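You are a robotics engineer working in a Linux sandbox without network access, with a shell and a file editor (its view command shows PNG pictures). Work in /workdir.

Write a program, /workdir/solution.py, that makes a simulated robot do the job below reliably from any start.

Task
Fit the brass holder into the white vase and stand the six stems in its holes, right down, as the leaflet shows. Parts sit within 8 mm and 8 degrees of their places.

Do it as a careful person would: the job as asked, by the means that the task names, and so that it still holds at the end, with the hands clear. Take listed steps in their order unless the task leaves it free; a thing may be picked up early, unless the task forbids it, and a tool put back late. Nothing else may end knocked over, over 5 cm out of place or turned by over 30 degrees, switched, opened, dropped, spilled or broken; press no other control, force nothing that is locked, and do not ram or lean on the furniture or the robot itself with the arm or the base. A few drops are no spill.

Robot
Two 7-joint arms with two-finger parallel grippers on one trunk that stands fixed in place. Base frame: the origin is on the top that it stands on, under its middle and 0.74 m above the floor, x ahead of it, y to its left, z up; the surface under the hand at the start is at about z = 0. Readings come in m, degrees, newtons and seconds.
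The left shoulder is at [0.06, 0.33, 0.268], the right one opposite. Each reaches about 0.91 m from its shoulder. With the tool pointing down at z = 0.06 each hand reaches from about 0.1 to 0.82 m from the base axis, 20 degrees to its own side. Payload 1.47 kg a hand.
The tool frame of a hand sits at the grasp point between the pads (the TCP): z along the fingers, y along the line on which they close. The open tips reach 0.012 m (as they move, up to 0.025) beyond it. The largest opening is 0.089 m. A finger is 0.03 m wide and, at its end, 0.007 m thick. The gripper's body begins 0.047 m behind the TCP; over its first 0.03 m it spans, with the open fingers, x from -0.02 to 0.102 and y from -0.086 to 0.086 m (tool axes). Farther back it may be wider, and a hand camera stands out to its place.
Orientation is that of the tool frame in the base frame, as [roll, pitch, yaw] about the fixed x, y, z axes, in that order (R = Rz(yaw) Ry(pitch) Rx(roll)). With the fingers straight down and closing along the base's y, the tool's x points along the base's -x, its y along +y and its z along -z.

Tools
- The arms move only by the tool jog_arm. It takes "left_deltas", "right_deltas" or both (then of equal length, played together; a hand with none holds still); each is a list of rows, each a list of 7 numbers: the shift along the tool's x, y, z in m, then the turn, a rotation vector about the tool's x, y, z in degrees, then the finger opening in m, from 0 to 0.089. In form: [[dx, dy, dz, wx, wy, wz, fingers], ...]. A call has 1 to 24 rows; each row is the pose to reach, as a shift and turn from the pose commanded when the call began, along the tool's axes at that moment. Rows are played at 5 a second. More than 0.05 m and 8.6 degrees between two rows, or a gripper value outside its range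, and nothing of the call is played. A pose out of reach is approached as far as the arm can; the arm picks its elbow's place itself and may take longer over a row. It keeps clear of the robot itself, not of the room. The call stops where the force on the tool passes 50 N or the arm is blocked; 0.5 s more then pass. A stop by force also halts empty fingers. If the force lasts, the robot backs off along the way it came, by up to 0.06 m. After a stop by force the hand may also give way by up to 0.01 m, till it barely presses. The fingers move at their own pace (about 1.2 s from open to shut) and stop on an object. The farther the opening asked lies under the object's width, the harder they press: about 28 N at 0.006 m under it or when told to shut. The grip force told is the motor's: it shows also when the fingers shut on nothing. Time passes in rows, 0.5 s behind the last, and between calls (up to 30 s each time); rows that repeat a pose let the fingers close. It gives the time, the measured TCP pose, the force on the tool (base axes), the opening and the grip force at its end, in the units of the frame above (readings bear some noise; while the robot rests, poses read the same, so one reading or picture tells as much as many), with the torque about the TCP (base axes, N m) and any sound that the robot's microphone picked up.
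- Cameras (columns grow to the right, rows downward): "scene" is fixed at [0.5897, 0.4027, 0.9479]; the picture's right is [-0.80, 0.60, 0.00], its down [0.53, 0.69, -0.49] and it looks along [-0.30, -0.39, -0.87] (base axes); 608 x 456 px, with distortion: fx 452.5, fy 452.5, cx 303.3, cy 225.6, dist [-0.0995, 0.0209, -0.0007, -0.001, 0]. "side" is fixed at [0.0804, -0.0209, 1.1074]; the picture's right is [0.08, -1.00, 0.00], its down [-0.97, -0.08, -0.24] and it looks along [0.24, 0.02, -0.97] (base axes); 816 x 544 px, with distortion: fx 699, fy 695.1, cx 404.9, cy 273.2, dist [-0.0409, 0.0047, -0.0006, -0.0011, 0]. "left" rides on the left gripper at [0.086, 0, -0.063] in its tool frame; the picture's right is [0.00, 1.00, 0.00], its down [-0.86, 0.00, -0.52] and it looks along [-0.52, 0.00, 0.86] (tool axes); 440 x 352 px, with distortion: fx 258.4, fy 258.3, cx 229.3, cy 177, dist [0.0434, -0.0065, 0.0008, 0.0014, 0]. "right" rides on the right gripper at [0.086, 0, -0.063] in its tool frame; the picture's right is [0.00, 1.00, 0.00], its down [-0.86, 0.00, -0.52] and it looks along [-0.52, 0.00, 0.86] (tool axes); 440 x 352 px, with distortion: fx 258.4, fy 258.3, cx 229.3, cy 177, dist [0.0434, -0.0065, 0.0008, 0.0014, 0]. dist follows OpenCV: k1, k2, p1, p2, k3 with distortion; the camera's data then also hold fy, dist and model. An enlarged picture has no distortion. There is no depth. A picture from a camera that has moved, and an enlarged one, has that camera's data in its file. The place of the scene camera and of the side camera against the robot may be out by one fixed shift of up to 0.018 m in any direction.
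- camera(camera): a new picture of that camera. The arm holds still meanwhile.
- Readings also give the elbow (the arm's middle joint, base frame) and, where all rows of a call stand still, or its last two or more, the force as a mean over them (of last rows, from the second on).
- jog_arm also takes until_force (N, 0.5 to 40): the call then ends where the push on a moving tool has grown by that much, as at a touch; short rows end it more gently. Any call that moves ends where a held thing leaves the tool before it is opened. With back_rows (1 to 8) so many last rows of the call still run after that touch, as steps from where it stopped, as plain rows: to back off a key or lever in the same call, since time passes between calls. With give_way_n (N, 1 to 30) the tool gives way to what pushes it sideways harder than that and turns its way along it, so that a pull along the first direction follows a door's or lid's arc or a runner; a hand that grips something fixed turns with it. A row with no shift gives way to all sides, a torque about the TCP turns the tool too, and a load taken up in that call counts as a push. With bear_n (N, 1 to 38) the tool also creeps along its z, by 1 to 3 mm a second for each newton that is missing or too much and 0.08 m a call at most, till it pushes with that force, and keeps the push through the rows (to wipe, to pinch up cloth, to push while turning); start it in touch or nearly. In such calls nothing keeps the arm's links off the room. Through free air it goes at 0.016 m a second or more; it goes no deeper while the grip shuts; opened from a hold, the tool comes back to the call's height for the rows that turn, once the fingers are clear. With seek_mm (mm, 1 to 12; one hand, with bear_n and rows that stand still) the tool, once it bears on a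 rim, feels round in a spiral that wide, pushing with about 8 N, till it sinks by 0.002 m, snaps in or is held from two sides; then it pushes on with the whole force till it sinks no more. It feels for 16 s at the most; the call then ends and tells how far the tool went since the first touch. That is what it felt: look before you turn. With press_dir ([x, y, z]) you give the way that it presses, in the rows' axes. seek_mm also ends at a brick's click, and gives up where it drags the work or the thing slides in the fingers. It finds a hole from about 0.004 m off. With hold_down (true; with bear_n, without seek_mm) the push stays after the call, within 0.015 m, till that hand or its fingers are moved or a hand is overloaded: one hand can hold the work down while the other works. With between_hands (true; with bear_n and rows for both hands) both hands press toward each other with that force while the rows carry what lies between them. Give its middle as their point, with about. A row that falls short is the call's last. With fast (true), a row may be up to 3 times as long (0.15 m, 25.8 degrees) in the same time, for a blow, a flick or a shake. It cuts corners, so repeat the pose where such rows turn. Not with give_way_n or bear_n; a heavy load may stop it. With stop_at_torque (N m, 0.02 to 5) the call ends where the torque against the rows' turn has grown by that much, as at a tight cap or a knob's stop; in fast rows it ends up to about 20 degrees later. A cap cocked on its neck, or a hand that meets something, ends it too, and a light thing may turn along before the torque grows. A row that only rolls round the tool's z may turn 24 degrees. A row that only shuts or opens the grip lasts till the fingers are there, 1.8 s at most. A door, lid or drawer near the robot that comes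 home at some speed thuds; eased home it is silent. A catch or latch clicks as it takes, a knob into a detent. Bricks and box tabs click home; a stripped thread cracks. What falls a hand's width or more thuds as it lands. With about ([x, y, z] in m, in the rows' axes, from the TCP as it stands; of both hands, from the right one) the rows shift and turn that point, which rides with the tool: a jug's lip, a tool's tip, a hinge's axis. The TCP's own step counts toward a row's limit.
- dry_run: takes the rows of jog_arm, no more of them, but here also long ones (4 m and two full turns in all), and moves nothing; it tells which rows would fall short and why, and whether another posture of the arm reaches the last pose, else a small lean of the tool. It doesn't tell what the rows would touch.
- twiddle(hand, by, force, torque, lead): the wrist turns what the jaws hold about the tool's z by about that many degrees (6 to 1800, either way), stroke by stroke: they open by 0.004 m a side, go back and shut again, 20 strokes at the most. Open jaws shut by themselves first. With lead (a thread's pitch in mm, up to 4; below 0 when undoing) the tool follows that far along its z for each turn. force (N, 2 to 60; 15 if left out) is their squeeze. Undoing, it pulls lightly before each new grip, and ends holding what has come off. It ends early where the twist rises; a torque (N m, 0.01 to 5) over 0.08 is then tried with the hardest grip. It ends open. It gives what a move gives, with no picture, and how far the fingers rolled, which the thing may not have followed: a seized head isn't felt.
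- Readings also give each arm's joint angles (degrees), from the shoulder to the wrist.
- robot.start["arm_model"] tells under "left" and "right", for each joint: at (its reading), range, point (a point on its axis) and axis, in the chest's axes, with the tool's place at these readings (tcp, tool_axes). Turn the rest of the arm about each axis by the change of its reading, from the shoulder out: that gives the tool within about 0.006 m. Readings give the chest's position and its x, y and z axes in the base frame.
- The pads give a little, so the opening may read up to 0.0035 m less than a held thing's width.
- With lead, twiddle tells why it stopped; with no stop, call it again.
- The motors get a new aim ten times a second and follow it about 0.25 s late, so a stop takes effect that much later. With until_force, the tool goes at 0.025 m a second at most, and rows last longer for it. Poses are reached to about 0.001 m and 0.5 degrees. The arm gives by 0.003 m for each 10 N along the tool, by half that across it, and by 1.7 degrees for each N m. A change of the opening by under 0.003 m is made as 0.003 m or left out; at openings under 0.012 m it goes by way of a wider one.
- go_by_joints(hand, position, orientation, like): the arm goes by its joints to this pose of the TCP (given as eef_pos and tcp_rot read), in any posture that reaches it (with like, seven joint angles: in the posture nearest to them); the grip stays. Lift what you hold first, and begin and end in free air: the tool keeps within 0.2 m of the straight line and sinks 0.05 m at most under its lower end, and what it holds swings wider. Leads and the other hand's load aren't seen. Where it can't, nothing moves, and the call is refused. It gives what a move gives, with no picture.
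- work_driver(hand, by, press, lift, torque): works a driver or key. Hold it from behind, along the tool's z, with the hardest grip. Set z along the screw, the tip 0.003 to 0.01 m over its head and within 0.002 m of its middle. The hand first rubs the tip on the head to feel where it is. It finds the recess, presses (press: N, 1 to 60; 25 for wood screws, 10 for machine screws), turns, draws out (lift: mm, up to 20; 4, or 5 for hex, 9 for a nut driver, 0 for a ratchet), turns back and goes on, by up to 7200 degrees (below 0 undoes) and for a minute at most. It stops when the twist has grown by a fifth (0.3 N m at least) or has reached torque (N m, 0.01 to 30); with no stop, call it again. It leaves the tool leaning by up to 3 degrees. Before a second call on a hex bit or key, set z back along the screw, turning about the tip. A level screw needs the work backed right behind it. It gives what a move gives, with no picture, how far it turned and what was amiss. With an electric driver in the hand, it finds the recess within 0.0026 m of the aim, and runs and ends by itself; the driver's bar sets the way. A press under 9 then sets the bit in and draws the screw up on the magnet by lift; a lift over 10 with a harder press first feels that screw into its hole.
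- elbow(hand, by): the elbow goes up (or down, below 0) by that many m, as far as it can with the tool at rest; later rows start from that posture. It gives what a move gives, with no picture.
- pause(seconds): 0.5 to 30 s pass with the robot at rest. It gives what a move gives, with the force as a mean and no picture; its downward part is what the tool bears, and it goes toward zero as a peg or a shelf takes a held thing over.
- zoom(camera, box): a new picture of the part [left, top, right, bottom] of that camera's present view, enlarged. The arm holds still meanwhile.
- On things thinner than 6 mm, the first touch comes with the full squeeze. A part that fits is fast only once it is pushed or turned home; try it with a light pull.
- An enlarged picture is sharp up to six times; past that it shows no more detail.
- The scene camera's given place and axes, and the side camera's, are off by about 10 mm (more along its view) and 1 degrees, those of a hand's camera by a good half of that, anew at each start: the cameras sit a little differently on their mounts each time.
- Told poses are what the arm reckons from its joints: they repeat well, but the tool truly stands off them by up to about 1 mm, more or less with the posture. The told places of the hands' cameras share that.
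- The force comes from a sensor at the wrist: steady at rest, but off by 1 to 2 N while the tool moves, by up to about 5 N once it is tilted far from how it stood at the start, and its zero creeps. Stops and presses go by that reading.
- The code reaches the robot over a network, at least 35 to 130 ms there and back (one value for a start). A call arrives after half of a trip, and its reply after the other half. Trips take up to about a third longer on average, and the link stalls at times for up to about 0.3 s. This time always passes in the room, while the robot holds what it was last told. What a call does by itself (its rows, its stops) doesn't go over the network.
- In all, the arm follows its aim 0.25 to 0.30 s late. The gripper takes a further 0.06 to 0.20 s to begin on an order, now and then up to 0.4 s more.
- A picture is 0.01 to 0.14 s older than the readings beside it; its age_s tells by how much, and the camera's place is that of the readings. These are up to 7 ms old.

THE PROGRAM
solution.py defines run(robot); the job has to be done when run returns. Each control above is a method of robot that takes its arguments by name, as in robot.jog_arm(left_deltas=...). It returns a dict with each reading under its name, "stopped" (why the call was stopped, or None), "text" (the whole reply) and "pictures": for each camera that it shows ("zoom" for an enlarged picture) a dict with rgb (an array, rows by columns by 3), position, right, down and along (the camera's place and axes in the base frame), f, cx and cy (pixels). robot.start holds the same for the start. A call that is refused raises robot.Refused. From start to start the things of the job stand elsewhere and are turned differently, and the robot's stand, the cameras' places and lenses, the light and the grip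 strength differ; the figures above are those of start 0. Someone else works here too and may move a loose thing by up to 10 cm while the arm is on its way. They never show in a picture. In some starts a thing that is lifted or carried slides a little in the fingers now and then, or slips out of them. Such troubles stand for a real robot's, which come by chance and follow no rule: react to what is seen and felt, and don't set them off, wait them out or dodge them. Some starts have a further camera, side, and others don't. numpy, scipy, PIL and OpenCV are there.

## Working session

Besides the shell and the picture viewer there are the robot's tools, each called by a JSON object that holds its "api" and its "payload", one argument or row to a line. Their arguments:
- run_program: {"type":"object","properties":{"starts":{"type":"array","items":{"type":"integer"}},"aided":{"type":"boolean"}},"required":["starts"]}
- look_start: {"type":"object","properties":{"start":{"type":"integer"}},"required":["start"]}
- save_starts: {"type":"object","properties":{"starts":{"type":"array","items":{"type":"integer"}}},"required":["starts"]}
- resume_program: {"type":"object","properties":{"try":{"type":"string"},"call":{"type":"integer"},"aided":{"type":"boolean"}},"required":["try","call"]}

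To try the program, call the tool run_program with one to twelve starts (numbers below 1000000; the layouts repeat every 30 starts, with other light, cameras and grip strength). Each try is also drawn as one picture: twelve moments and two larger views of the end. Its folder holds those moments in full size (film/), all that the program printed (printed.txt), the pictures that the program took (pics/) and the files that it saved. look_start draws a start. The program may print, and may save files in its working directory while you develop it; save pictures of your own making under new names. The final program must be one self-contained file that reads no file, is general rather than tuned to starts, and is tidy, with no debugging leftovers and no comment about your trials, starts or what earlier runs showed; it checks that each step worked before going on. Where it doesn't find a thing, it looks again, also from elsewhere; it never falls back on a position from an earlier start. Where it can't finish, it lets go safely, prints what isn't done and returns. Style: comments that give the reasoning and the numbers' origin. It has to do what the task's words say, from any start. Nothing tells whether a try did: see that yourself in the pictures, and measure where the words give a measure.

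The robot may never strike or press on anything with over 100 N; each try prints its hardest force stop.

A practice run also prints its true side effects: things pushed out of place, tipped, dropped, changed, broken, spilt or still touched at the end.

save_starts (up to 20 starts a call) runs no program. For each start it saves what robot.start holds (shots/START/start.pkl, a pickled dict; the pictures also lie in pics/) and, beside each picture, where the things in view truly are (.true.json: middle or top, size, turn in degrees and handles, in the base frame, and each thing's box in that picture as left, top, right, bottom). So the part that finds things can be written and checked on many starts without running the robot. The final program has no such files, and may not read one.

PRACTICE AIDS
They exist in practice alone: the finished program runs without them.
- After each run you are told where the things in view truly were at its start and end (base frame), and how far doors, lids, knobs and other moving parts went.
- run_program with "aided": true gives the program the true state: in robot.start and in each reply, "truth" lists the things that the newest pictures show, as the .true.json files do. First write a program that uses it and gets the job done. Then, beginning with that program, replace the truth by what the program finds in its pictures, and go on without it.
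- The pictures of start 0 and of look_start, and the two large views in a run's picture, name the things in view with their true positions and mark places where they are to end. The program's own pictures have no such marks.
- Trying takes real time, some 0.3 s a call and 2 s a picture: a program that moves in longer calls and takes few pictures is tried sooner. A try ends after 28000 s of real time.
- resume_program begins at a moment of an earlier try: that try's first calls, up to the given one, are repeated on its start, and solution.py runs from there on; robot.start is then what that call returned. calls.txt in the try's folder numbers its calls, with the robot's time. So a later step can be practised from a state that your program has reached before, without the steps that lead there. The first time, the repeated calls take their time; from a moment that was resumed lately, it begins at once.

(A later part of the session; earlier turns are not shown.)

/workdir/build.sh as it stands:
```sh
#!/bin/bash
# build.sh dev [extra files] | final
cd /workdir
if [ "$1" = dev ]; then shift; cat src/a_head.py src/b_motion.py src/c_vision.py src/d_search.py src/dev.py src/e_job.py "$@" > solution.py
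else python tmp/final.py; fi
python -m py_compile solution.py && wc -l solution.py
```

{"api": "run_program", "payload": {
  "starts": [316,318,319,320,321,322,323,324],
  "aided": true
}}

```text
start 316: the program ran to its end; ended at 461 s after 299 calls; force stops 0; side effects: none; picture: runs/026_start316/film.png
truly, at the start (base frame, m): white vase middle [0.362, -0.097, 0.043], turned -2.0 degrees; brass stem holder middle [0.337, -0.576, 0.03], turned 46.0 degrees; yellow drumstick flower middle [0.306, 0.265, 0.036], turned -81.0 degrees; long eucalyptus sprig middle [0.348, 0.206, 0.036], turned -81.0 degrees; short eucalyptus sprig middle [0.328, 0.122, 0.036], turned -81.0 degrees; yellow drumstick flower middle [0.338, 0.058, 0.036], turned -81.0 degrees; long eucalyptus sprig middle [0.354, -0.323, 0.036], turned -84.0 degrees; short eucalyptus sprig middle [0.331, -0.411, 0.036], turned -84.0 degrees; vase parts board middle [0.354, 0.171, 0.02], turned -81.0 degrees; vase leaflet middle [0.644, -0.084, 0.133], turned -89.0 degrees; vase fittings board middle [0.365, -0.422, 0.02], turned -84.0 degrees
truly, at the end (base frame, m): white vase middle [0.36, -0.098, 0.043], turned -2.0 degrees; brass stem holder middle [0.36, -0.097, 0.076], turned -2.0 degrees; yellow drumstick flower middle [0.299, -0.096, 0.156], turned 163.0 degrees; long eucalyptus sprig middle [0.387, -0.102, 0.193], turned -174.0 degrees; short eucalyptus sprig middle [0.456, -0.1, 0.147], turned -173.0 degrees; yellow drumstick flower middle [0.421, -0.1, 0.156], turned 167.0 degrees; long eucalyptus sprig middle [0.332, -0.096, 0.193], turned 20.0 degrees; short eucalyptus sprig middle [0.264, -0.097, 0.147], turned 146.0 degrees; vase fittings board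 middle [0.365, -0.422, 0.02], turned -84.0 degrees
Trouble: laid on its side.
Trouble: what the right hand held has slipped out.
Trouble: the holder had fallen on its side.

start 318: the program ran to its end; ended at 591 s after 362 calls; force stops 0; side effects: none; picture: runs/026_start318/film.png
truly, at the start (base frame, m): white vase middle [0.339, -0.128, 0.043], turned -115.0 degrees; brass stem holder middle [0.305, -0.54, 0.032], turned 116.0 degrees; yellow drumstick flower middle [0.246, 0.286, 0.036], turned -75.0 degrees; long eucalyptus sprig middle [0.294, 0.231, 0.036], turned -75.0 degrees; short eucalyptus sprig middle [0.282, 0.145, 0.036], turned -75.0 degrees; yellow drumstick flower middle [0.299, 0.082, 0.036], turned -75.0 degrees; long eucalyptus sprig middle [0.334, -0.313, 0.036], turned -80.0 degrees; short eucalyptus sprig middle [0.317, -0.403, 0.036], turned -80.0 degrees; vase parts board middle [0.303, 0.197, 0.02], turned -75.0 degrees; vase leaflet middle [0.643, -0.11, 0.133], turned -90.0 degrees; vase fittings board middle [0.352, -0.412, 0.02], turned -80.0 degrees
truly, at the end (base frame, m): white vase middle [0.339, -0.127, 0.043], turned -116.0 degrees; brass stem holder middle [0.338, -0.128, 0.076], turned -116.0 degrees; yellow drumstick flower middle [0.364, -0.072, 0.156], turned 98.0 degrees; long eucalyptus sprig middle [0.322, -0.15, 0.193], turned -123.0 degrees; short eucalyptus sprig middle [0.38, -0.041, 0.147], turned -173.0 degrees; yellow drumstick flower middle [0.312, -0.183, 0.156], turned 168.0 degrees; long eucalyptus sprig middle [0.346, -0.1, 0.193], turned 72.0 degrees; short eucalyptus sprig middle [0.297, -0.215, 0.147], turned 50.0 degrees; vase fittings board middle [0.352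, -0.412, 0.02], turned -80.0 degrees
Trouble: laid on its side.
Trouble: what the right hand held has slipped out.
Trouble: the holder had fallen on its side.
Trouble: the holder is not between the fingers.

start 319: the program ran to its end; ended at 436 s after 271 calls; force stops 0; side effects: none; picture: runs/026_start319/film.png
truly, at the start (base frame, m): white vase middle [0.318, -0.196, 0.043], turned 167.0 degrees; brass stem holder middle [0.356, -0.606, 0.031], turned 134.0 degrees; yellow drumstick flower middle [0.27, 0.221, 0.036], turned -82.0 degrees; long eucalyptus sprig middle [0.311, 0.161, 0.036], turned -82.0 degrees; short eucalyptus sprig middle [0.289, 0.077, 0.036], turned -82.0 degrees; yellow drumstick flower middle [0.299, 0.013, 0.036], turned -82.0 degrees; long eucalyptus sprig middle [0.363, -0.357, 0.036], turned -99.0 degrees; short eucalyptus sprig middle [0.317, -0.436, 0.036], turned -99.0 degrees; vase parts board middle [0.316, 0.126, 0.02], turned -82.0 degrees; vase fittings board middle [0.347, -0.456, 0.02], turned -99.0 degrees; vase leaflet middle [0.65, -0.16, 0.133], turned -89.0 degrees
truly, at the end (base frame, m): white vase middle [0.319, -0.196, 0.043], turned 167.0 degrees; brass stem holder middle [0.32, -0.196, 0.076], turned 167.0 degrees; yellow drumstick flower middle [0.379, -0.209, 0.156], turned 151.0 degrees; long eucalyptus sprig middle [0.346, -0.205, 0.193], turned 136.0 degrees; short eucalyptus sprig middle [0.413, -0.217, 0.147], turned 169.0 degrees; yellow drumstick flower middle [0.26, -0.182, 0.156], turned 170.0 degrees; long eucalyptus sprig middle [0.292, -0.191, 0.193], turned 179.0 degrees; short eucalyptus sprig middle [0.226, -0.173, 0.147], turned 169.0 degrees;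 vase fittings board middle [0.347, -0.456, 0.02], turned -99.0 degrees
Trouble: laid on its side.
Trouble: the holder had fallen on its side.

start 320: the program ran to its end; ended at 387 s after 258 calls; force stops 0; side effects: none; picture: runs/026_start320/film.png
truly, at the start (base frame, m): white vase middle [0.394, -0.162, 0.043], turned -45.0 degrees; brass stem holder middle [0.397, -0.499, 0.032], turned 18.0 degrees; yellow drumstick flower middle [0.276, 0.262, 0.036], turned -73.0 degrees; long eucalyptus sprig middle [0.326, 0.209, 0.036], turned -73.0 degrees; short eucalyptus sprig middle [0.318, 0.123, 0.036], turned -73.0 degrees; yellow drumstick flower middle [0.337, 0.061, 0.036], turned -73.0 degrees; long eucalyptus sprig middle [0.325, -0.313, 0.036], turned -87.0 degrees; short eucalyptus sprig middle [0.296, -0.4, 0.036], turned -87.0 degrees; vase parts board middle [0.336, 0.176, 0.02], turned -73.0 degrees; vase leaflet middle [0.64, -0.109, 0.133], turned -88.0 degrees; vase fittings board middle [0.33, -0.413, 0.02], turned -87.0 degrees
truly, at the end (base frame, m): white vase middle [0.392, -0.162, 0.043], turned -45.0 degrees; brass stem holder middle [0.392, -0.161, 0.076], turned -45.0 degrees; yellow drumstick flower middle [0.349, -0.117, 0.156], turned 118.0 degrees; long eucalyptus sprig middle [0.372, -0.142, 0.193], turned 137.0 degrees; short eucalyptus sprig middle [0.324, -0.093, 0.147], turned 135.0 degrees; yellow drumstick flower middle [0.435, -0.205, 0.156], turned -11.0 degrees; long eucalyptus sprig middle [0.413, -0.179, 0.193], turned 153.0 degrees; short eucalyptus sprig middle [0.46, -0.228, 0.147], turned -43.0 degrees; vase fittings board middle [0.33, -0.413, 0.02], turned -87.0 degrees
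Trouble: laid on its side.
Trouble: the holder had fallen on its side.

start 321: the program ran to its end; ended at 376 s after 266 calls; force stops 0; side effects: none; picture: runs/026_start321/film.png
truly, at the start (base frame, m): white vase middle [0.393, -0.152, 0.043], turned 44.0 degrees; brass stem holder middle [0.297, -0.491, 0.032], turned 166.0 degrees; yellow drumstick flower middle [0.294, 0.277, 0.036], turned -88.0 degrees; long eucalyptus sprig middle [0.328, 0.214, 0.036], turned -88.0 degrees; short eucalyptus sprig middle [0.299, 0.132, 0.036], turned -88.0 degrees; yellow drumstick flower middle [0.302, 0.067, 0.036], turned -88.0 degrees; long eucalyptus sprig middle [0.342, -0.305, 0.036], turned -83.0 degrees; short eucalyptus sprig middle [0.32, -0.394, 0.036], turned -83.0 degrees; vase fittings board middle [0.354, -0.404, 0.02], turned -83.0 degrees; vase leaflet middle [0.642, -0.026, 0.133], turned -89.0 degrees; vase parts board middle [0.33, 0.179, 0.02], turned -88.0 degrees
truly, at the end (base frame, m): white vase middle [0.394, -0.149, 0.043], turned 44.0 degrees; brass stem holder middle [0.393, -0.149, 0.076], turned -136.0 degrees; yellow drumstick flower middle [0.348, -0.191, 0.156], turned -138.0 degrees; long eucalyptus sprig middle [0.376, -0.171, 0.193], turned -139.0 degrees; short eucalyptus sprig middle [0.462, -0.082, 0.147], turned -133.0 degrees; yellow drumstick flower middle [0.436, -0.107, 0.156], turned -121.0 degrees; long eucalyptus sprig middle [0.414, -0.131, 0.193], turned 46.0 degrees; short eucalyptus sprig middle [0.323, -0.215, 0.147], turned 57.0 degrees; vase fittings board middle [0.354, -0.405, 0.02], turned -83.0 degrees
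Trouble: laid on its side.
Trouble: the holder had fallen on its side.

start 322: the program ran to its end; ended at 394 s after 259 calls; force stops 0; side effects: none; picture: runs/026_start322/film.png
truly, at the start (base frame, m): white vase middle [0.329, -0.124, 0.043], turned 131.0 degrees; brass stem holder middle [0.302, -0.51, 0.032], turned 124.0 degrees; yellow drumstick flower middle [0.306, 0.353, 0.036], turned -103.0 degrees; long eucalyptus sprig middle [0.322, 0.283, 0.036], turned -103.0 degrees; short eucalyptus sprig middle [0.273, 0.212, 0.036], turned -103.0 degrees; yellow drumstick flower middle [0.258, 0.149, 0.036], turned -103.0 degrees; long eucalyptus sprig middle [0.345, -0.303, 0.036], turned -101.0 degrees; short eucalyptus sprig middle [0.297, -0.38, 0.036], turned -101.0 degrees; vase parts board middle [0.315, 0.249, 0.02], turned -103.0 degrees; vase leaflet middle [0.638, -0.107, 0.133], turned -91.0 degrees; vase fittings board middle [0.326, -0.402, 0.02], turned -101.0 degrees
truly, at the end (base frame, m): white vase middle [0.327, -0.124, 0.043], turned 131.0 degrees; brass stem holder middle [0.328, -0.124, 0.076], turned 131.0 degrees; yellow drumstick flower middle [0.287, -0.078, 0.156], turned 139.0 degrees; long eucalyptus sprig middle [0.308, -0.104, 0.193], turned 131.0 degrees; short eucalyptus sprig middle [0.266, -0.05, 0.147], turned 146.0 degrees; yellow drumstick flower middle [0.368, -0.169, 0.156], turned 128.0 degrees; long eucalyptus sprig middle [0.346, -0.144, 0.193], turned 148.0 degrees; short eucalyptus sprig middle [0.391, -0.196, 0.147], turned -13.0 degrees; vase fittings board middle [0.326, -0.402, 0.02], turned -101.0 degrees
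Trouble: laid on its side.
Trouble: the holder had fallen on its side.

start 323: the program ran to its end; ended at 400 s after 266 calls; force stops 0; side effects: none; picture: runs/026_start323/film.png
truly, at the start (base frame, m): white vase middle [0.401, -0.144, 0.043], turned -9.0 degrees; brass stem holder middle [0.328, -0.561, 0.032], turned 20.0 degrees; yellow drumstick flower middle [0.289, 0.282, 0.036], turned -85.0 degrees; long eucalyptus sprig middle [0.327, 0.22, 0.036], turned -85.0 degrees; short eucalyptus sprig middle [0.301, 0.137, 0.036], turned -85.0 degrees; yellow drumstick flower middle [0.306, 0.072, 0.036], turned -85.0 degrees; long eucalyptus sprig middle [0.356, -0.33, 0.036], turned -89.0 degrees; short eucalyptus sprig middle [0.326, -0.415, 0.036], turned -89.0 degrees; vase parts board middle [0.33, 0.185, 0.02], turned -85.0 degrees; vase fittings board middle [0.359, -0.43, 0.02], turned -89.0 degrees; vase leaflet middle [0.646, -0.057, 0.133], turned -92.0 degrees
truly, at the end (base frame, m): white vase middle [0.402, -0.144, 0.043], turned -9.0 degrees; brass stem holder middle [0.401, -0.144, 0.076], turned -9.0 degrees; yellow drumstick flower middle [0.461, -0.153, 0.156], turned 171.0 degrees; long eucalyptus sprig middle [0.429, -0.147, 0.193], turned 157.0 degrees; short eucalyptus sprig middle [0.496, -0.159, 0.147], turned -164.0 degrees; yellow drumstick flower middle [0.341, -0.134, 0.156], turned -177.0 degrees; long eucalyptus sprig middle [0.373, -0.141, 0.193], turned 177.0 degrees; short eucalyptus sprig middle [0.306, -0.129, 0.147], turned 162.0 degrees; vase fittings board middle [0.359, -0.429, 0.02], turned -89.0 degrees
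Trouble: laid on its side.
Trouble: the holder had fallen on its side.

start 324: the program ran to its end; ended at 448 s after 292 calls; force stops 0; side effects: none; picture: runs/026_start324/film.png
truly, at the start (base frame, m): white vase middle [0.432, -0.155, 0.043], turned -178.0 degrees; brass stem holder middle [0.384, -0.534, 0.032], turned 171.0 degrees; yellow drumstick flower middle [0.337, 0.295, 0.036], turned -96.0 degrees; long eucalyptus sprig middle [0.361, 0.227, 0.036], turned -96.0 degrees; short eucalyptus sprig middle [0.32, 0.151, 0.036], turned -96.0 degrees; yellow drumstick flower middle [0.314, 0.086, 0.036], turned -96.0 degrees; long eucalyptus sprig middle [0.34, -0.379, 0.036], turned -93.0 degrees; short eucalyptus sprig middle [0.303, -0.462, 0.036], turned -93.0 degrees; vase parts board middle [0.358, 0.192, 0.02], turned -96.0 degrees; vase leaflet middle [0.646, -0.145, 0.133], turned -91.0 degrees; vase fittings board middle [0.335, -0.478, 0.02], turned -93.0 degrees
truly, at the end (base frame, m): white vase middle [0.432, -0.154, 0.043], turned -178.0 degrees; brass stem holder middle [0.432, -0.155, 0.076], turned -178.0 degrees; yellow drumstick flower middle [0.493, -0.152, 0.156], turned -180.0 degrees; long eucalyptus sprig middle [0.46, -0.155, 0.193], turned 170.0 degrees; short eucalyptus sprig middle [0.528, -0.151, 0.147], turned 10.0 degrees; yellow drumstick flower middle [0.371, -0.158, 0.156], turned -168.0 degrees; long eucalyptus sprig middle [0.404, -0.158, 0.193], turned -175.0 degrees; short eucalyptus sprig middle [0.336, -0.161, 0.147], turned 162.0 degrees; vase fittings board middle [0.335, -0.478, 0.02], turned -93.0 degrees
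Trouble: laid on its side.
Trouble: the holder had fallen on its side.
```

```bash
cd /workdir && cp -r src src_bak3 && ./build.sh dev && ls runs/026_start324 && ls tmp/*.py | tr '\n' ' '
```

```text
1563 solution.py
calls.txt
film
film.png
log.txt
pics
printed.txt
record.pkl
solution.py
tmp/aided_old.py tmp/exp.py tmp/ext.py tmp/final.py tmp/final_v1.py tmp/fing.py tmp/kin.py tmp/leaf.py tmp/ls.py tmp/m.py tmp/mock.py tmp/mont.py tmp/overlay.py tmp/plan.py tmp/rec.py tmp/sum.py tmp/summ.py tmp/t1.py tmp/t10.py tmp/t11.py tmp/t12.py tmp/t13.py tmp/t2.py tmp/t20.py tmp/t21.py tmp/t22.py tmp/t23.py tmp/t24.py tmp/t25.py tmp/t26.py tmp/t27.py tmp/t3.py tmp/t30.py tmp/t31.py tmp/t32.py tmp/t33.py tmp/t34.py tmp/t35.py tmp/t36.py tmp/t37.py tmp/t38.py tmp/t39.py tmp/t4.py tmp/t40.py tmp/t41.py tmp/t42.py tmp/t43.py tmp/t44.py tmp/t45.py tmp/t5.py tmp/t6.py tmp/t7.py tmp/t8.py tmp/t9.py tmp/tri.py tmp/vis.py 
```

{"api": "run_program", "payload": {
  "starts": [156,157,158,159,160,162,163,164,165,166,167,168]
}}

```text
start 156: the program ran to its end; ended at 251 s after 193 calls; force stops 0; side effects: none; picture: runs/027_start156/film.png
truly, at the start (base frame, m): white vase middle [0.356, -0.166, 0.043], turned -28.0 degrees; brass stem holder middle [0.302, -0.532, 0.032], turned 154.0 degrees; yellow drumstick flower middle [0.347, 0.343, 0.036], turned -92.0 degrees; long eucalyptus sprig middle [0.377, 0.277, 0.036], turned -92.0 degrees; short eucalyptus sprig middle [0.342, 0.198, 0.036], turned -92.0 degrees; yellow drumstick flower middle [0.34, 0.133, 0.036], turned -92.0 degrees; long eucalyptus sprig middle [0.331, -0.326, 0.036], turned -84.0 degrees; short eucalyptus sprig middle [0.308, -0.414, 0.036], turned -84.0 degrees; vase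 leaflet middle [0.631, -0.168, 0.133], turned -93.0 degrees; vase parts board middle [0.376, 0.242, 0.02], turned -92.0 degrees; vase fittings board middle [0.342, -0.425, 0.02], turned -84.0 degrees
truly, at the end (base frame, m): white vase middle [0.355, -0.167, 0.043], turned -28.0 degrees; brass stem holder middle [0.355, -0.166, 0.076], turned 152.0 degrees; yellow drumstick flower middle [0.409, -0.195, 0.156], turned 162.0 degrees; long eucalyptus sprig middle [0.33, -0.156, 0.193], turned 144.0 degrees; short eucalyptus sprig middle [0.27, -0.121, 0.147], turned 160.0 degrees; yellow drumstick flower middle [0.302, -0.136, 0.156], turned 140.0 degrees; long eucalyptus sprig middle [0.381, -0.177, 0.193], turned -6.0 degrees; short eucalyptus sprig middle [0.44, -0.211, 0.147], turned -44.0 degrees; vase fittings board middle [0.342, -0.425, 0.02], turned -84.0 degrees
The holder is in the vase and the six stems stand in it.

start 157: the program ran to its end; ended at 265 s after 191 calls; force stops 0; side effects: none; picture: runs/027_start157/film.png
truly, at the start (base frame, m): white vase middle [0.312, -0.105, 0.043], turned 86.0 degrees; brass stem holder middle [0.298, -0.526, 0.032], turned -115.0 degrees; yellow drumstick flower middle [0.286, 0.34, 0.036], turned -78.0 degrees; long eucalyptus sprig middle [0.331, 0.284, 0.036], turned -78.0 degrees; short eucalyptus sprig middle [0.316, 0.199, 0.036], turned -78.0 degrees; yellow drumstick flower middle [0.33, 0.135, 0.036], turned -78.0 degrees; long eucalyptus sprig middle [0.366, -0.317, 0.036], turned -106.0 degrees; short eucalyptus sprig middle [0.311, -0.39, 0.036], turned -106.0 degrees; vase parts board middle [0.339, 0.25, 0.02], turned -78.0 degrees; vase leaflet middle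 [0.651, -0.104, 0.133], turned -90.0 degrees; vase fittings board middle [0.338, -0.414, 0.02], turned -106.0 degrees
truly, at the end (base frame, m): white vase middle [0.311, -0.104, 0.043], turned 86.0 degrees; brass stem holder middle [0.31, -0.104, 0.076], turned -94.0 degrees; yellow drumstick flower middle [0.313, -0.043, 0.156], turned 102.0 degrees; long eucalyptus sprig middle [0.308, -0.076, 0.193], turned 111.0 degrees; short eucalyptus sprig middle [0.316, -0.008, 0.147], turned 101.0 degrees; yellow drumstick flower middle [0.307, -0.165, 0.156], turned 83.0 degrees; long eucalyptus sprig middle [0.308, -0.132, 0.193], turned 86.0 degrees; short eucalyptus sprig middle [0.303, -0.2, 0.147], turned 71.0 degrees; vase fittings board middle [0.338, -0.414, 0.02], turned -106.0 degrees
The holder is in the vase and the six stems stand in it.

start 158: the program ran to its end; ended at 253 s after 192 calls; force stops 0; side effects: none; picture: runs/027_start158/film.png
truly, at the start (base frame, m): white vase middle [0.429, -0.111, 0.043], turned -161.0 degrees; brass stem holder middle [0.322, -0.478, 0.032], turned 9.0 degrees; yellow drumstick flower middle [0.254, 0.269, 0.036], turned -80.0 degrees; long eucalyptus sprig middle [0.298, 0.211, 0.036], turned -80.0 degrees; short eucalyptus sprig middle [0.28, 0.126, 0.036], turned -80.0 degrees; yellow drumstick flower middle [0.292, 0.063, 0.036], turned -80.0 degrees; long eucalyptus sprig middle [0.333, -0.294, 0.036], turned -81.0 degrees; short eucalyptus sprig middle [0.314, -0.383, 0.036], turned -81.0 degrees; vase parts board middle [0.304, 0.177, 0.02], turned -80.0 degrees; vase leaflet middle [0.646, -0.147, 0.133], turned -88.0 degrees; vase fittings board middle [0.349,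 -0.393, 0.02], turned -81.0 degrees
truly, at the end (base frame, m): white vase middle [0.43, -0.11, 0.043], turned -161.0 degrees; brass stem holder middle [0.431, -0.11, 0.076], turned 18.0 degrees; yellow drumstick flower middle [0.373, -0.131, 0.156], turned -148.0 degrees; long eucalyptus sprig middle [0.457, -0.103, 0.193], turned 179.0 degrees; short eucalyptus sprig middle [0.522, -0.08, 0.147], turned -176.0 degrees; yellow drumstick flower middle [0.489, -0.091, 0.156], turned -175.0 degrees; long eucalyptus sprig middle [0.404, -0.118, 0.193], turned 36.0 degrees; short eucalyptus sprig middle [0.339, -0.14, 0.147], turned 38.0 degrees; vase fittings board middle [0.349, -0.393, 0.02], turned -81.0 degrees
The holder is in the vase and the six stems stand in it.

start 159: the program ran to its end; ended at 301 s after 223 calls; force stops 0; side effects: none; picture: runs/027_start159/film.png
truly, at the start (base frame, m): white vase middle [0.449, -0.147, 0.043], turned 58.0 degrees; brass stem holder middle [0.353, -0.563, 0.03], turned -142.0 degrees; yellow drumstick flower middle [0.28, 0.286, 0.036], turned -91.0 degrees; long eucalyptus sprig middle [0.311, 0.22, 0.036], turned -91.0 degrees; short eucalyptus sprig middle [0.277, 0.141, 0.036], turned -91.0 degrees; yellow drumstick flower middle [0.276, 0.076, 0.036], turned -91.0 degrees; long eucalyptus sprig middle [0.317, -0.316, 0.036], turned -86.0 degrees; short eucalyptus sprig middle [0.29, -0.403, 0.036], turned -86.0 degrees; vase parts board middle [0.311, 0.185, 0.02], turned -91.0 degrees; vase leaflet middle [0.637, -0.063, 0.133], turned -91.0 degrees
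truly, at the end (base frame, m): white vase middle [0.449, -0.148, 0.043], turned 58.0 degrees; brass stem holder middle [0.45, -0.148, 0.076], turned 58.0 degrees; yellow drumstick flower middle [0.417, -0.2, 0.156], turned -118.0 degrees; long eucalyptus sprig middle [0.439, -0.174, 0.193], turned -120.0 degrees; short eucalyptus sprig middle [0.501, -0.067, 0.147], turned -115.0 degrees; yellow drumstick flower middle [0.482, -0.096, 0.156], turned -120.0 degrees; long eucalyptus sprig middle [0.465, -0.125, 0.193], turned -132.0 degrees; short eucalyptus sprig middle [0.4, -0.23, 0.147], turned 61.0 degrees; vase fittings board middle [0.324, -0.416, 0.02], turned -86.0 degrees
The holder is in the vase and the six stems stand in it.

start 160: the program ran to its end; ended at 254 s after 194 calls; force stops 0; side effects: none; picture: runs/027_start160/film.png
truly, at the start (base frame, m): white vase middle [0.354, -0.25, 0.043], turned 166.0 degrees; brass stem holder middle [0.402, -0.572, 0.032], turned -41.0 degrees; yellow drumstick flower middle [0.246, 0.232, 0.036], turned -71.0 degrees; long eucalyptus sprig middle [0.298, 0.181, 0.036], turned -71.0 degrees; short eucalyptus sprig middle [0.293, 0.095, 0.036], turned -71.0 degrees; yellow drumstick flower middle [0.315, 0.033, 0.036], turned -71.0 degrees; long eucalyptus sprig middle [0.365, -0.38, 0.036], turned -103.0 degrees; short eucalyptus sprig middle [0.315, -0.456, 0.036], turned -103.0 degrees; vase fittings board middle [0.344, -0.478, 0.02], turned -103.0 degrees; vase leaflet middle [0.64, -0.253, 0.133], turned -91.0 degrees; vase parts board middle [0.31, 0.148, 0.02], turned -71.0 degrees
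truly, at the end (base frame, m): white vase middle [0.353, -0.25, 0.043], turned 166.0 degrees; brass stem holder middle [0.354, -0.25, 0.076], turned -14.0 degrees; yellow drumstick flower middle [0.294, -0.234, 0.156], turned -159.0 degrees; long eucalyptus sprig middle [0.38, -0.256, 0.193], turned 166.0 degrees; short eucalyptus sprig middle [0.447, -0.273, 0.147], turned 152.0 degrees; yellow drumstick flower middle [0.413, -0.265, 0.156], turned 171.0 degrees; long eucalyptus sprig middle [0.327, -0.243, 0.193], turned 178.0 degrees; short eucalyptus sprig middle [0.261, -0.226, 0.147], turned 159.0 degrees; vase fittings board middle [0.344, -0.478, 0.02], turned -103.0 degrees
The holder is in the vase and the six stems stand in it.

start 162: the program ran to its end; ended at 242 s after 185 calls; force stops 0; side effects: none; picture: runs/027_start162/film.png
truly, at the start (base frame, m): white vase middle [0.432, -0.052, 0.043], turned 154.0 degrees; brass stem holder middle [0.316, -0.478, 0.032], turned -74.0 degrees; yellow drumstick flower middle [0.297, 0.317, 0.036], turned -88.0 degrees; long eucalyptus sprig middle [0.331, 0.253, 0.036], turned -88.0 degrees; short eucalyptus sprig middle [0.302, 0.172, 0.036], turned -88.0 degrees; yellow drumstick flower middle [0.305, 0.107, 0.036], turned -88.0 degrees; long eucalyptus sprig middle [0.355, -0.272, 0.036], turned -108.0 degrees; short eucalyptus sprig middle [0.298, -0.343, 0.036], turned -108.0 degrees; vase parts board middle [0.333, 0.218, 0.02], turned -88.0 degrees; vase leaflet middle [0.645, -0.091, 0.133], turned -89.0 degrees; vase fittings board middle [0.325, -0.367, 0.02], turned -108.0 degrees
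truly, at the end (base frame, m): white vase middle [0.431, -0.052, 0.043], turned 154.0 degrees; brass stem holder middle [0.431, -0.052, 0.076], turned -26.0 degrees; yellow drumstick flower middle [0.375, -0.027, 0.156], turned 157.0 degrees; long eucalyptus sprig middle [0.406, -0.04, 0.193], turned 149.0 degrees; short eucalyptus sprig middle [0.345, -0.009, 0.147], turned 155.0 degrees; yellow drumstick flower middle [0.486, -0.078, 0.156], turned 157.0 degrees; long eucalyptus sprig middle [0.457, -0.061, 0.193], turned 15.0 degrees; short eucalyptus sprig middle [0.517, -0.094, 0.147], turned -47.0 degrees; vase fittings board middle [0.325, -0.367, 0.02], turned -108.0 degrees
The holder is in the vase and the six stems stand in it.

start 163: the program ran to its end; ended at 252 s after 197 calls; force stops 0; side effects: none; picture: runs/027_start163/film.png
truly, at the start (base frame, m): white vase middle [0.37, -0.181, 0.043], turned 33.0 degrees; brass stem holder middle [0.309, -0.544, 0.032], turned -12.0 degrees; yellow drumstick flower middle [0.291, 0.252, 0.036], turned -81.0 degrees; long eucalyptus sprig middle [0.333, 0.192, 0.036], turned -81.0 degrees; short eucalyptus sprig middle [0.313, 0.108, 0.036], turned -81.0 degrees; yellow drumstick flower middle [0.323, 0.044, 0.036], turned -81.0 degrees; long eucalyptus sprig middle [0.365, -0.343, 0.036], turned -90.0 degrees; short eucalyptus sprig middle [0.332, -0.428, 0.036], turned -90.0 degrees; vase parts board middle [0.339, 0.158, 0.02], turned -81.0 degrees; vase leaflet middle [0.642, -0.147, 0.133], turned -88.0 degrees; vase fittings board middle [0.365, -0.443, 0.02], turned -90.0 degrees
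truly, at the end (base frame, m): white vase middle [0.37, -0.182, 0.043], turned 33.0 degrees; brass stem holder middle [0.371, -0.182, 0.076], turned 33.0 degrees; yellow drumstick flower middle [0.321, -0.217, 0.156], turned -146.0 degrees; long eucalyptus sprig middle [0.35, -0.2, 0.193], turned -113.0 degrees; short eucalyptus sprig middle [0.291, -0.236, 0.147], turned -150.0 degrees; yellow drumstick flower middle [0.422, -0.149, 0.156], turned -141.0 degrees; long eucalyptus sprig middle [0.394, -0.167, 0.193], turned 50.0 degrees; short eucalyptus sprig middle [0.451, -0.13, 0.147], turned -150.0 degrees; vase fittings board middle [0.365, -0.443, 0.02], turned -90.0 degrees
The holder is in the vase and the six stems stand in it.

start 164: the program ran to its end; ended at 277 s after 207 calls; force stops 0; side effects: none; picture: runs/027_start164/film.png
truly, at the start (base frame, m): white vase middle [0.404, -0.081, 0.043], turned 166.0 degrees; brass stem holder middle [0.294, -0.503, 0.032], turned 175.0 degrees; yellow drumstick flower middle [0.322, 0.343, 0.036], turned -99.0 degrees; long eucalyptus sprig middle [0.344, 0.274, 0.036], turned -99.0 degrees; short eucalyptus sprig middle [0.299, 0.2, 0.036], turned -99.0 degrees; yellow drumstick flower middle [0.29, 0.136, 0.036], turned -99.0 degrees; long eucalyptus sprig middle [0.32, -0.313, 0.036], turned -97.0 degrees; short eucalyptus sprig middle [0.277, -0.393, 0.036], turned -97.0 degrees; vase parts board middle [0.339, 0.239, 0.02], turned -99.0 degrees; vase leaflet middle [0.65, -0.064, 0.133], turned -89.0 degrees; vase fittings board middle [0.308, -0.412, 0.02], turned -97.0 degrees
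truly, at the end (base frame, m): white vase middle [0.403, -0.081, 0.043], turned 166.0 degrees; brass stem holder middle [0.403, -0.08, 0.076], turned 166.0 degrees; yellow drumstick flower middle [0.343, -0.069, 0.156], turned -172.0 degrees; long eucalyptus sprig middle [0.377, -0.072, 0.193], turned -169.0 degrees; short eucalyptus sprig middle [0.31, -0.056, 0.147], turned 153.0 degrees; yellow drumstick flower middle [0.462, -0.096, 0.156], turned 155.0 degrees; long eucalyptus sprig middle [0.431, -0.082, 0.193], turned 9.0 degrees; short eucalyptus sprig middle [0.496, -0.104, 0.147], turned 5.0 degrees; vase fittings board middle [0.308, -0.412, 0.02], turned -97.0 degrees
The holder is in the vase and the six stems stand in it.

start 165: the program ran to its end; ended at 265 s after 199 calls; force stops 0; side effects: none; picture: runs/027_start165/film.png
truly, at the start (base frame, m): white vase middle [0.371, -0.099, 0.043], turned -82.0 degrees; brass stem holder middle [0.315, -0.475, 0.032], turned -29.0 degrees; yellow drumstick flower middle [0.308, 0.338, 0.036], turned -86.0 degrees; long eucalyptus sprig middle [0.345, 0.276, 0.036], turned -86.0 degrees; short eucalyptus sprig middle [0.318, 0.194, 0.036], turned -86.0 degrees; yellow drumstick flower middle [0.323, 0.129, 0.036], turned -86.0 degrees; long eucalyptus sprig middle [0.343, -0.293, 0.036], turned -103.0 degrees; short eucalyptus sprig middle [0.292, -0.368, 0.036], turned -103.0 degrees; vase parts board middle [0.348, 0.241, 0.02], turned -86.0 degrees; vase leaflet middle [0.614, -0.166, 0.133], turned -90.0 degrees; vase fittings board middle [0.321, -0.39, 0.02], turned -103.0 degrees
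truly, at the end (base frame, m): white vase middle [0.372, -0.1, 0.043], turned -82.0 degrees; brass stem holder middle [0.373, -0.101, 0.076], turned 98.0 degrees; yellow drumstick flower middle [0.364, -0.04, 0.156], turned 113.0 degrees; long eucalyptus sprig middle [0.372, -0.073, 0.193], turned 112.0 degrees; short eucalyptus sprig middle [0.361, -0.006, 0.147], turned 113.0 degrees; yellow drumstick flower middle [0.382, -0.161, 0.156], turned 101.0 degrees; long eucalyptus sprig middle [0.377, -0.128, 0.193], turned 56.0 degrees; short eucalyptus sprig middle [0.387, -0.196, 0.147], turned 113.0 degrees; vase fittings board middle [0.321, -0.39, 0.02], turned -103.0 degrees
The holder is in the vase and the six stems stand in it.

start 166: the program ran to its end; ended at 266 s after 198 calls; force stops 0; side effects: none; picture: runs/027_start166/film.png
truly, at the start (base frame, m): white vase middle [0.362, -0.097, 0.043], turned -2.0 degrees; brass stem holder middle [0.337, -0.576, 0.03], turned 46.0 degrees; yellow drumstick flower middle [0.306, 0.265, 0.036], turned -81.0 degrees; long eucalyptus sprig middle [0.348, 0.206, 0.036], turned -81.0 degrees; short eucalyptus sprig middle [0.328, 0.122, 0.036], turned -81.0 degrees; yellow drumstick flower middle [0.338, 0.058, 0.036], turned -81.0 degrees; long eucalyptus sprig middle [0.354, -0.323, 0.036], turned -84.0 degrees; short eucalyptus sprig middle [0.331, -0.411, 0.036], turned -84.0 degrees; vase parts board middle [0.354, 0.171, 0.02], turned -81.0 degrees; vase fittings board middle [0.365, -0.422, 0.02], turned -84.0 degrees; vase leaflet middle [0.644, -0.084, 0.133], turned -89.0 degrees
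truly, at the end (base frame, m): white vase middle [0.36, -0.098, 0.043], turned -2.0 degrees; brass stem holder middle [0.361, -0.098, 0.076], turned 179.0 degrees; yellow drumstick flower middle [0.422, -0.1, 0.156], turned 179.0 degrees; long eucalyptus sprig middle [0.389, -0.099, 0.193], turned 168.0 degrees; short eucalyptus sprig middle [0.457, -0.101, 0.147], turned 165.0 degrees; yellow drumstick flower middle [0.3, -0.098, 0.156], turned -139.0 degrees; long eucalyptus sprig middle [0.333, -0.1, 0.193], turned -168.0 degrees; short eucalyptus sprig middle [0.265, -0.095, 0.147], turned 168.0 degrees; vase fittings board middle [0.365, -0.422, 0.02], turned -84.0 degrees
The holder is in the vase and the six stems stand in it.

start 167: the program ran to its end; ended at 257 s after 198 calls; force stops 0; side effects: none; picture: runs/027_start167/film.png
truly, at the start (base frame, m): white vase middle [0.348, -0.081, 0.043], turned -19.0 degrees; brass stem holder middle [0.337, -0.507, 0.032], turned 28.0 degrees; yellow drumstick flower middle [0.286, 0.27, 0.036], turned -73.0 degrees; long eucalyptus sprig middle [0.336, 0.217, 0.036], turned -73.0 degrees; short eucalyptus sprig middle [0.328, 0.131, 0.036], turned -73.0 degrees; yellow drumstick flower middle [0.347, 0.069, 0.036], turned -73.0 degrees; long eucalyptus sprig middle [0.364, -0.311, 0.036], turned -91.0 degrees; short eucalyptus sprig middle [0.33, -0.395, 0.036], turned -91.0 degrees; vase parts board middle [0.346, 0.184, 0.02], turned -73.0 degrees; vase fittings board middle [0.363, -0.411, 0.02], turned -91.0 degrees; vase leaflet middle [0.649, -0.093, 0.133], turned -90.0 degrees
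truly, at the end (base frame, m): white vase middle [0.349, -0.08, 0.043], turned -19.0 degrees; brass stem holder middle [0.35, -0.08, 0.076], turned -19.0 degrees; yellow drumstick flower middle [0.292, -0.059, 0.156], turned 148.0 degrees; long eucalyptus sprig middle [0.323, -0.072, 0.193], turned 158.0 degrees; short eucalyptus sprig middle [0.441, -0.111, 0.147], turned 178.0 degrees; yellow drumstick flower middle [0.408, -0.098, 0.156], turned 150.0 degrees; long eucalyptus sprig middle [0.376, -0.089, 0.193], turned -179.0 degrees; short eucalyptus sprig middle [0.258, -0.051, 0.147], turned 154.0 degrees; vase fittings board middle [0.363, -0.411, 0.02], turned -91.0 degrees
The holder is in the vase and the six stems stand in it.

start 168: the program ran to its end; ended at 253 s after 196 calls; force stops 0; side effects: none; picture: runs/027_start168/film.png
truly, at the start (base frame, m): white vase middle [0.339, -0.128, 0.043], turned -115.0 degrees; brass stem holder middle [0.305, -0.54, 0.032], turned 116.0 degrees; yellow drumstick flower middle [0.246, 0.286, 0.036], turned -75.0 degrees; long eucalyptus sprig middle [0.294, 0.231, 0.036], turned -75.0 degrees; short eucalyptus sprig middle [0.282, 0.145, 0.036], turned -75.0 degrees; yellow drumstick flower middle [0.299, 0.082, 0.036], turned -75.0 degrees; long eucalyptus sprig middle [0.334, -0.313, 0.036], turned -80.0 degrees; short eucalyptus sprig middle [0.317, -0.403, 0.036], turned -80.0 degrees; vase parts board middle [0.303, 0.197, 0.02], turned -75.0 degrees; vase leaflet middle [0.643, -0.11, 0.133], turned -90.0 degrees; vase fittings board middle [0.352, -0.412, 0.02], turned -80.0 degrees
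truly, at the end (base frame, m): white vase middle [0.339, -0.127, 0.043], turned -115.0 degrees; brass stem holder middle [0.339, -0.128, 0.076], turned 65.0 degrees; yellow drumstick flower middle [0.365, -0.073, 0.156], turned -117.0 degrees; long eucalyptus sprig middle [0.327, -0.153, 0.193], turned -118.0 degrees; short eucalyptus sprig middle [0.38, -0.041, 0.147], turned -164.0 degrees; yellow drumstick flower middle [0.313, -0.183, 0.156], turned 81.0 degrees; long eucalyptus sprig middle [0.348, -0.101, 0.193], turned 70.0 degrees; short eucalyptus sprig middle [0.297, -0.214, 0.147], turned 50.0 degrees; vase fittings board middle [0.352, -0.412, 0.02], turned -80.0 degrees
The holder is in the vase and the six stems stand in it.
```

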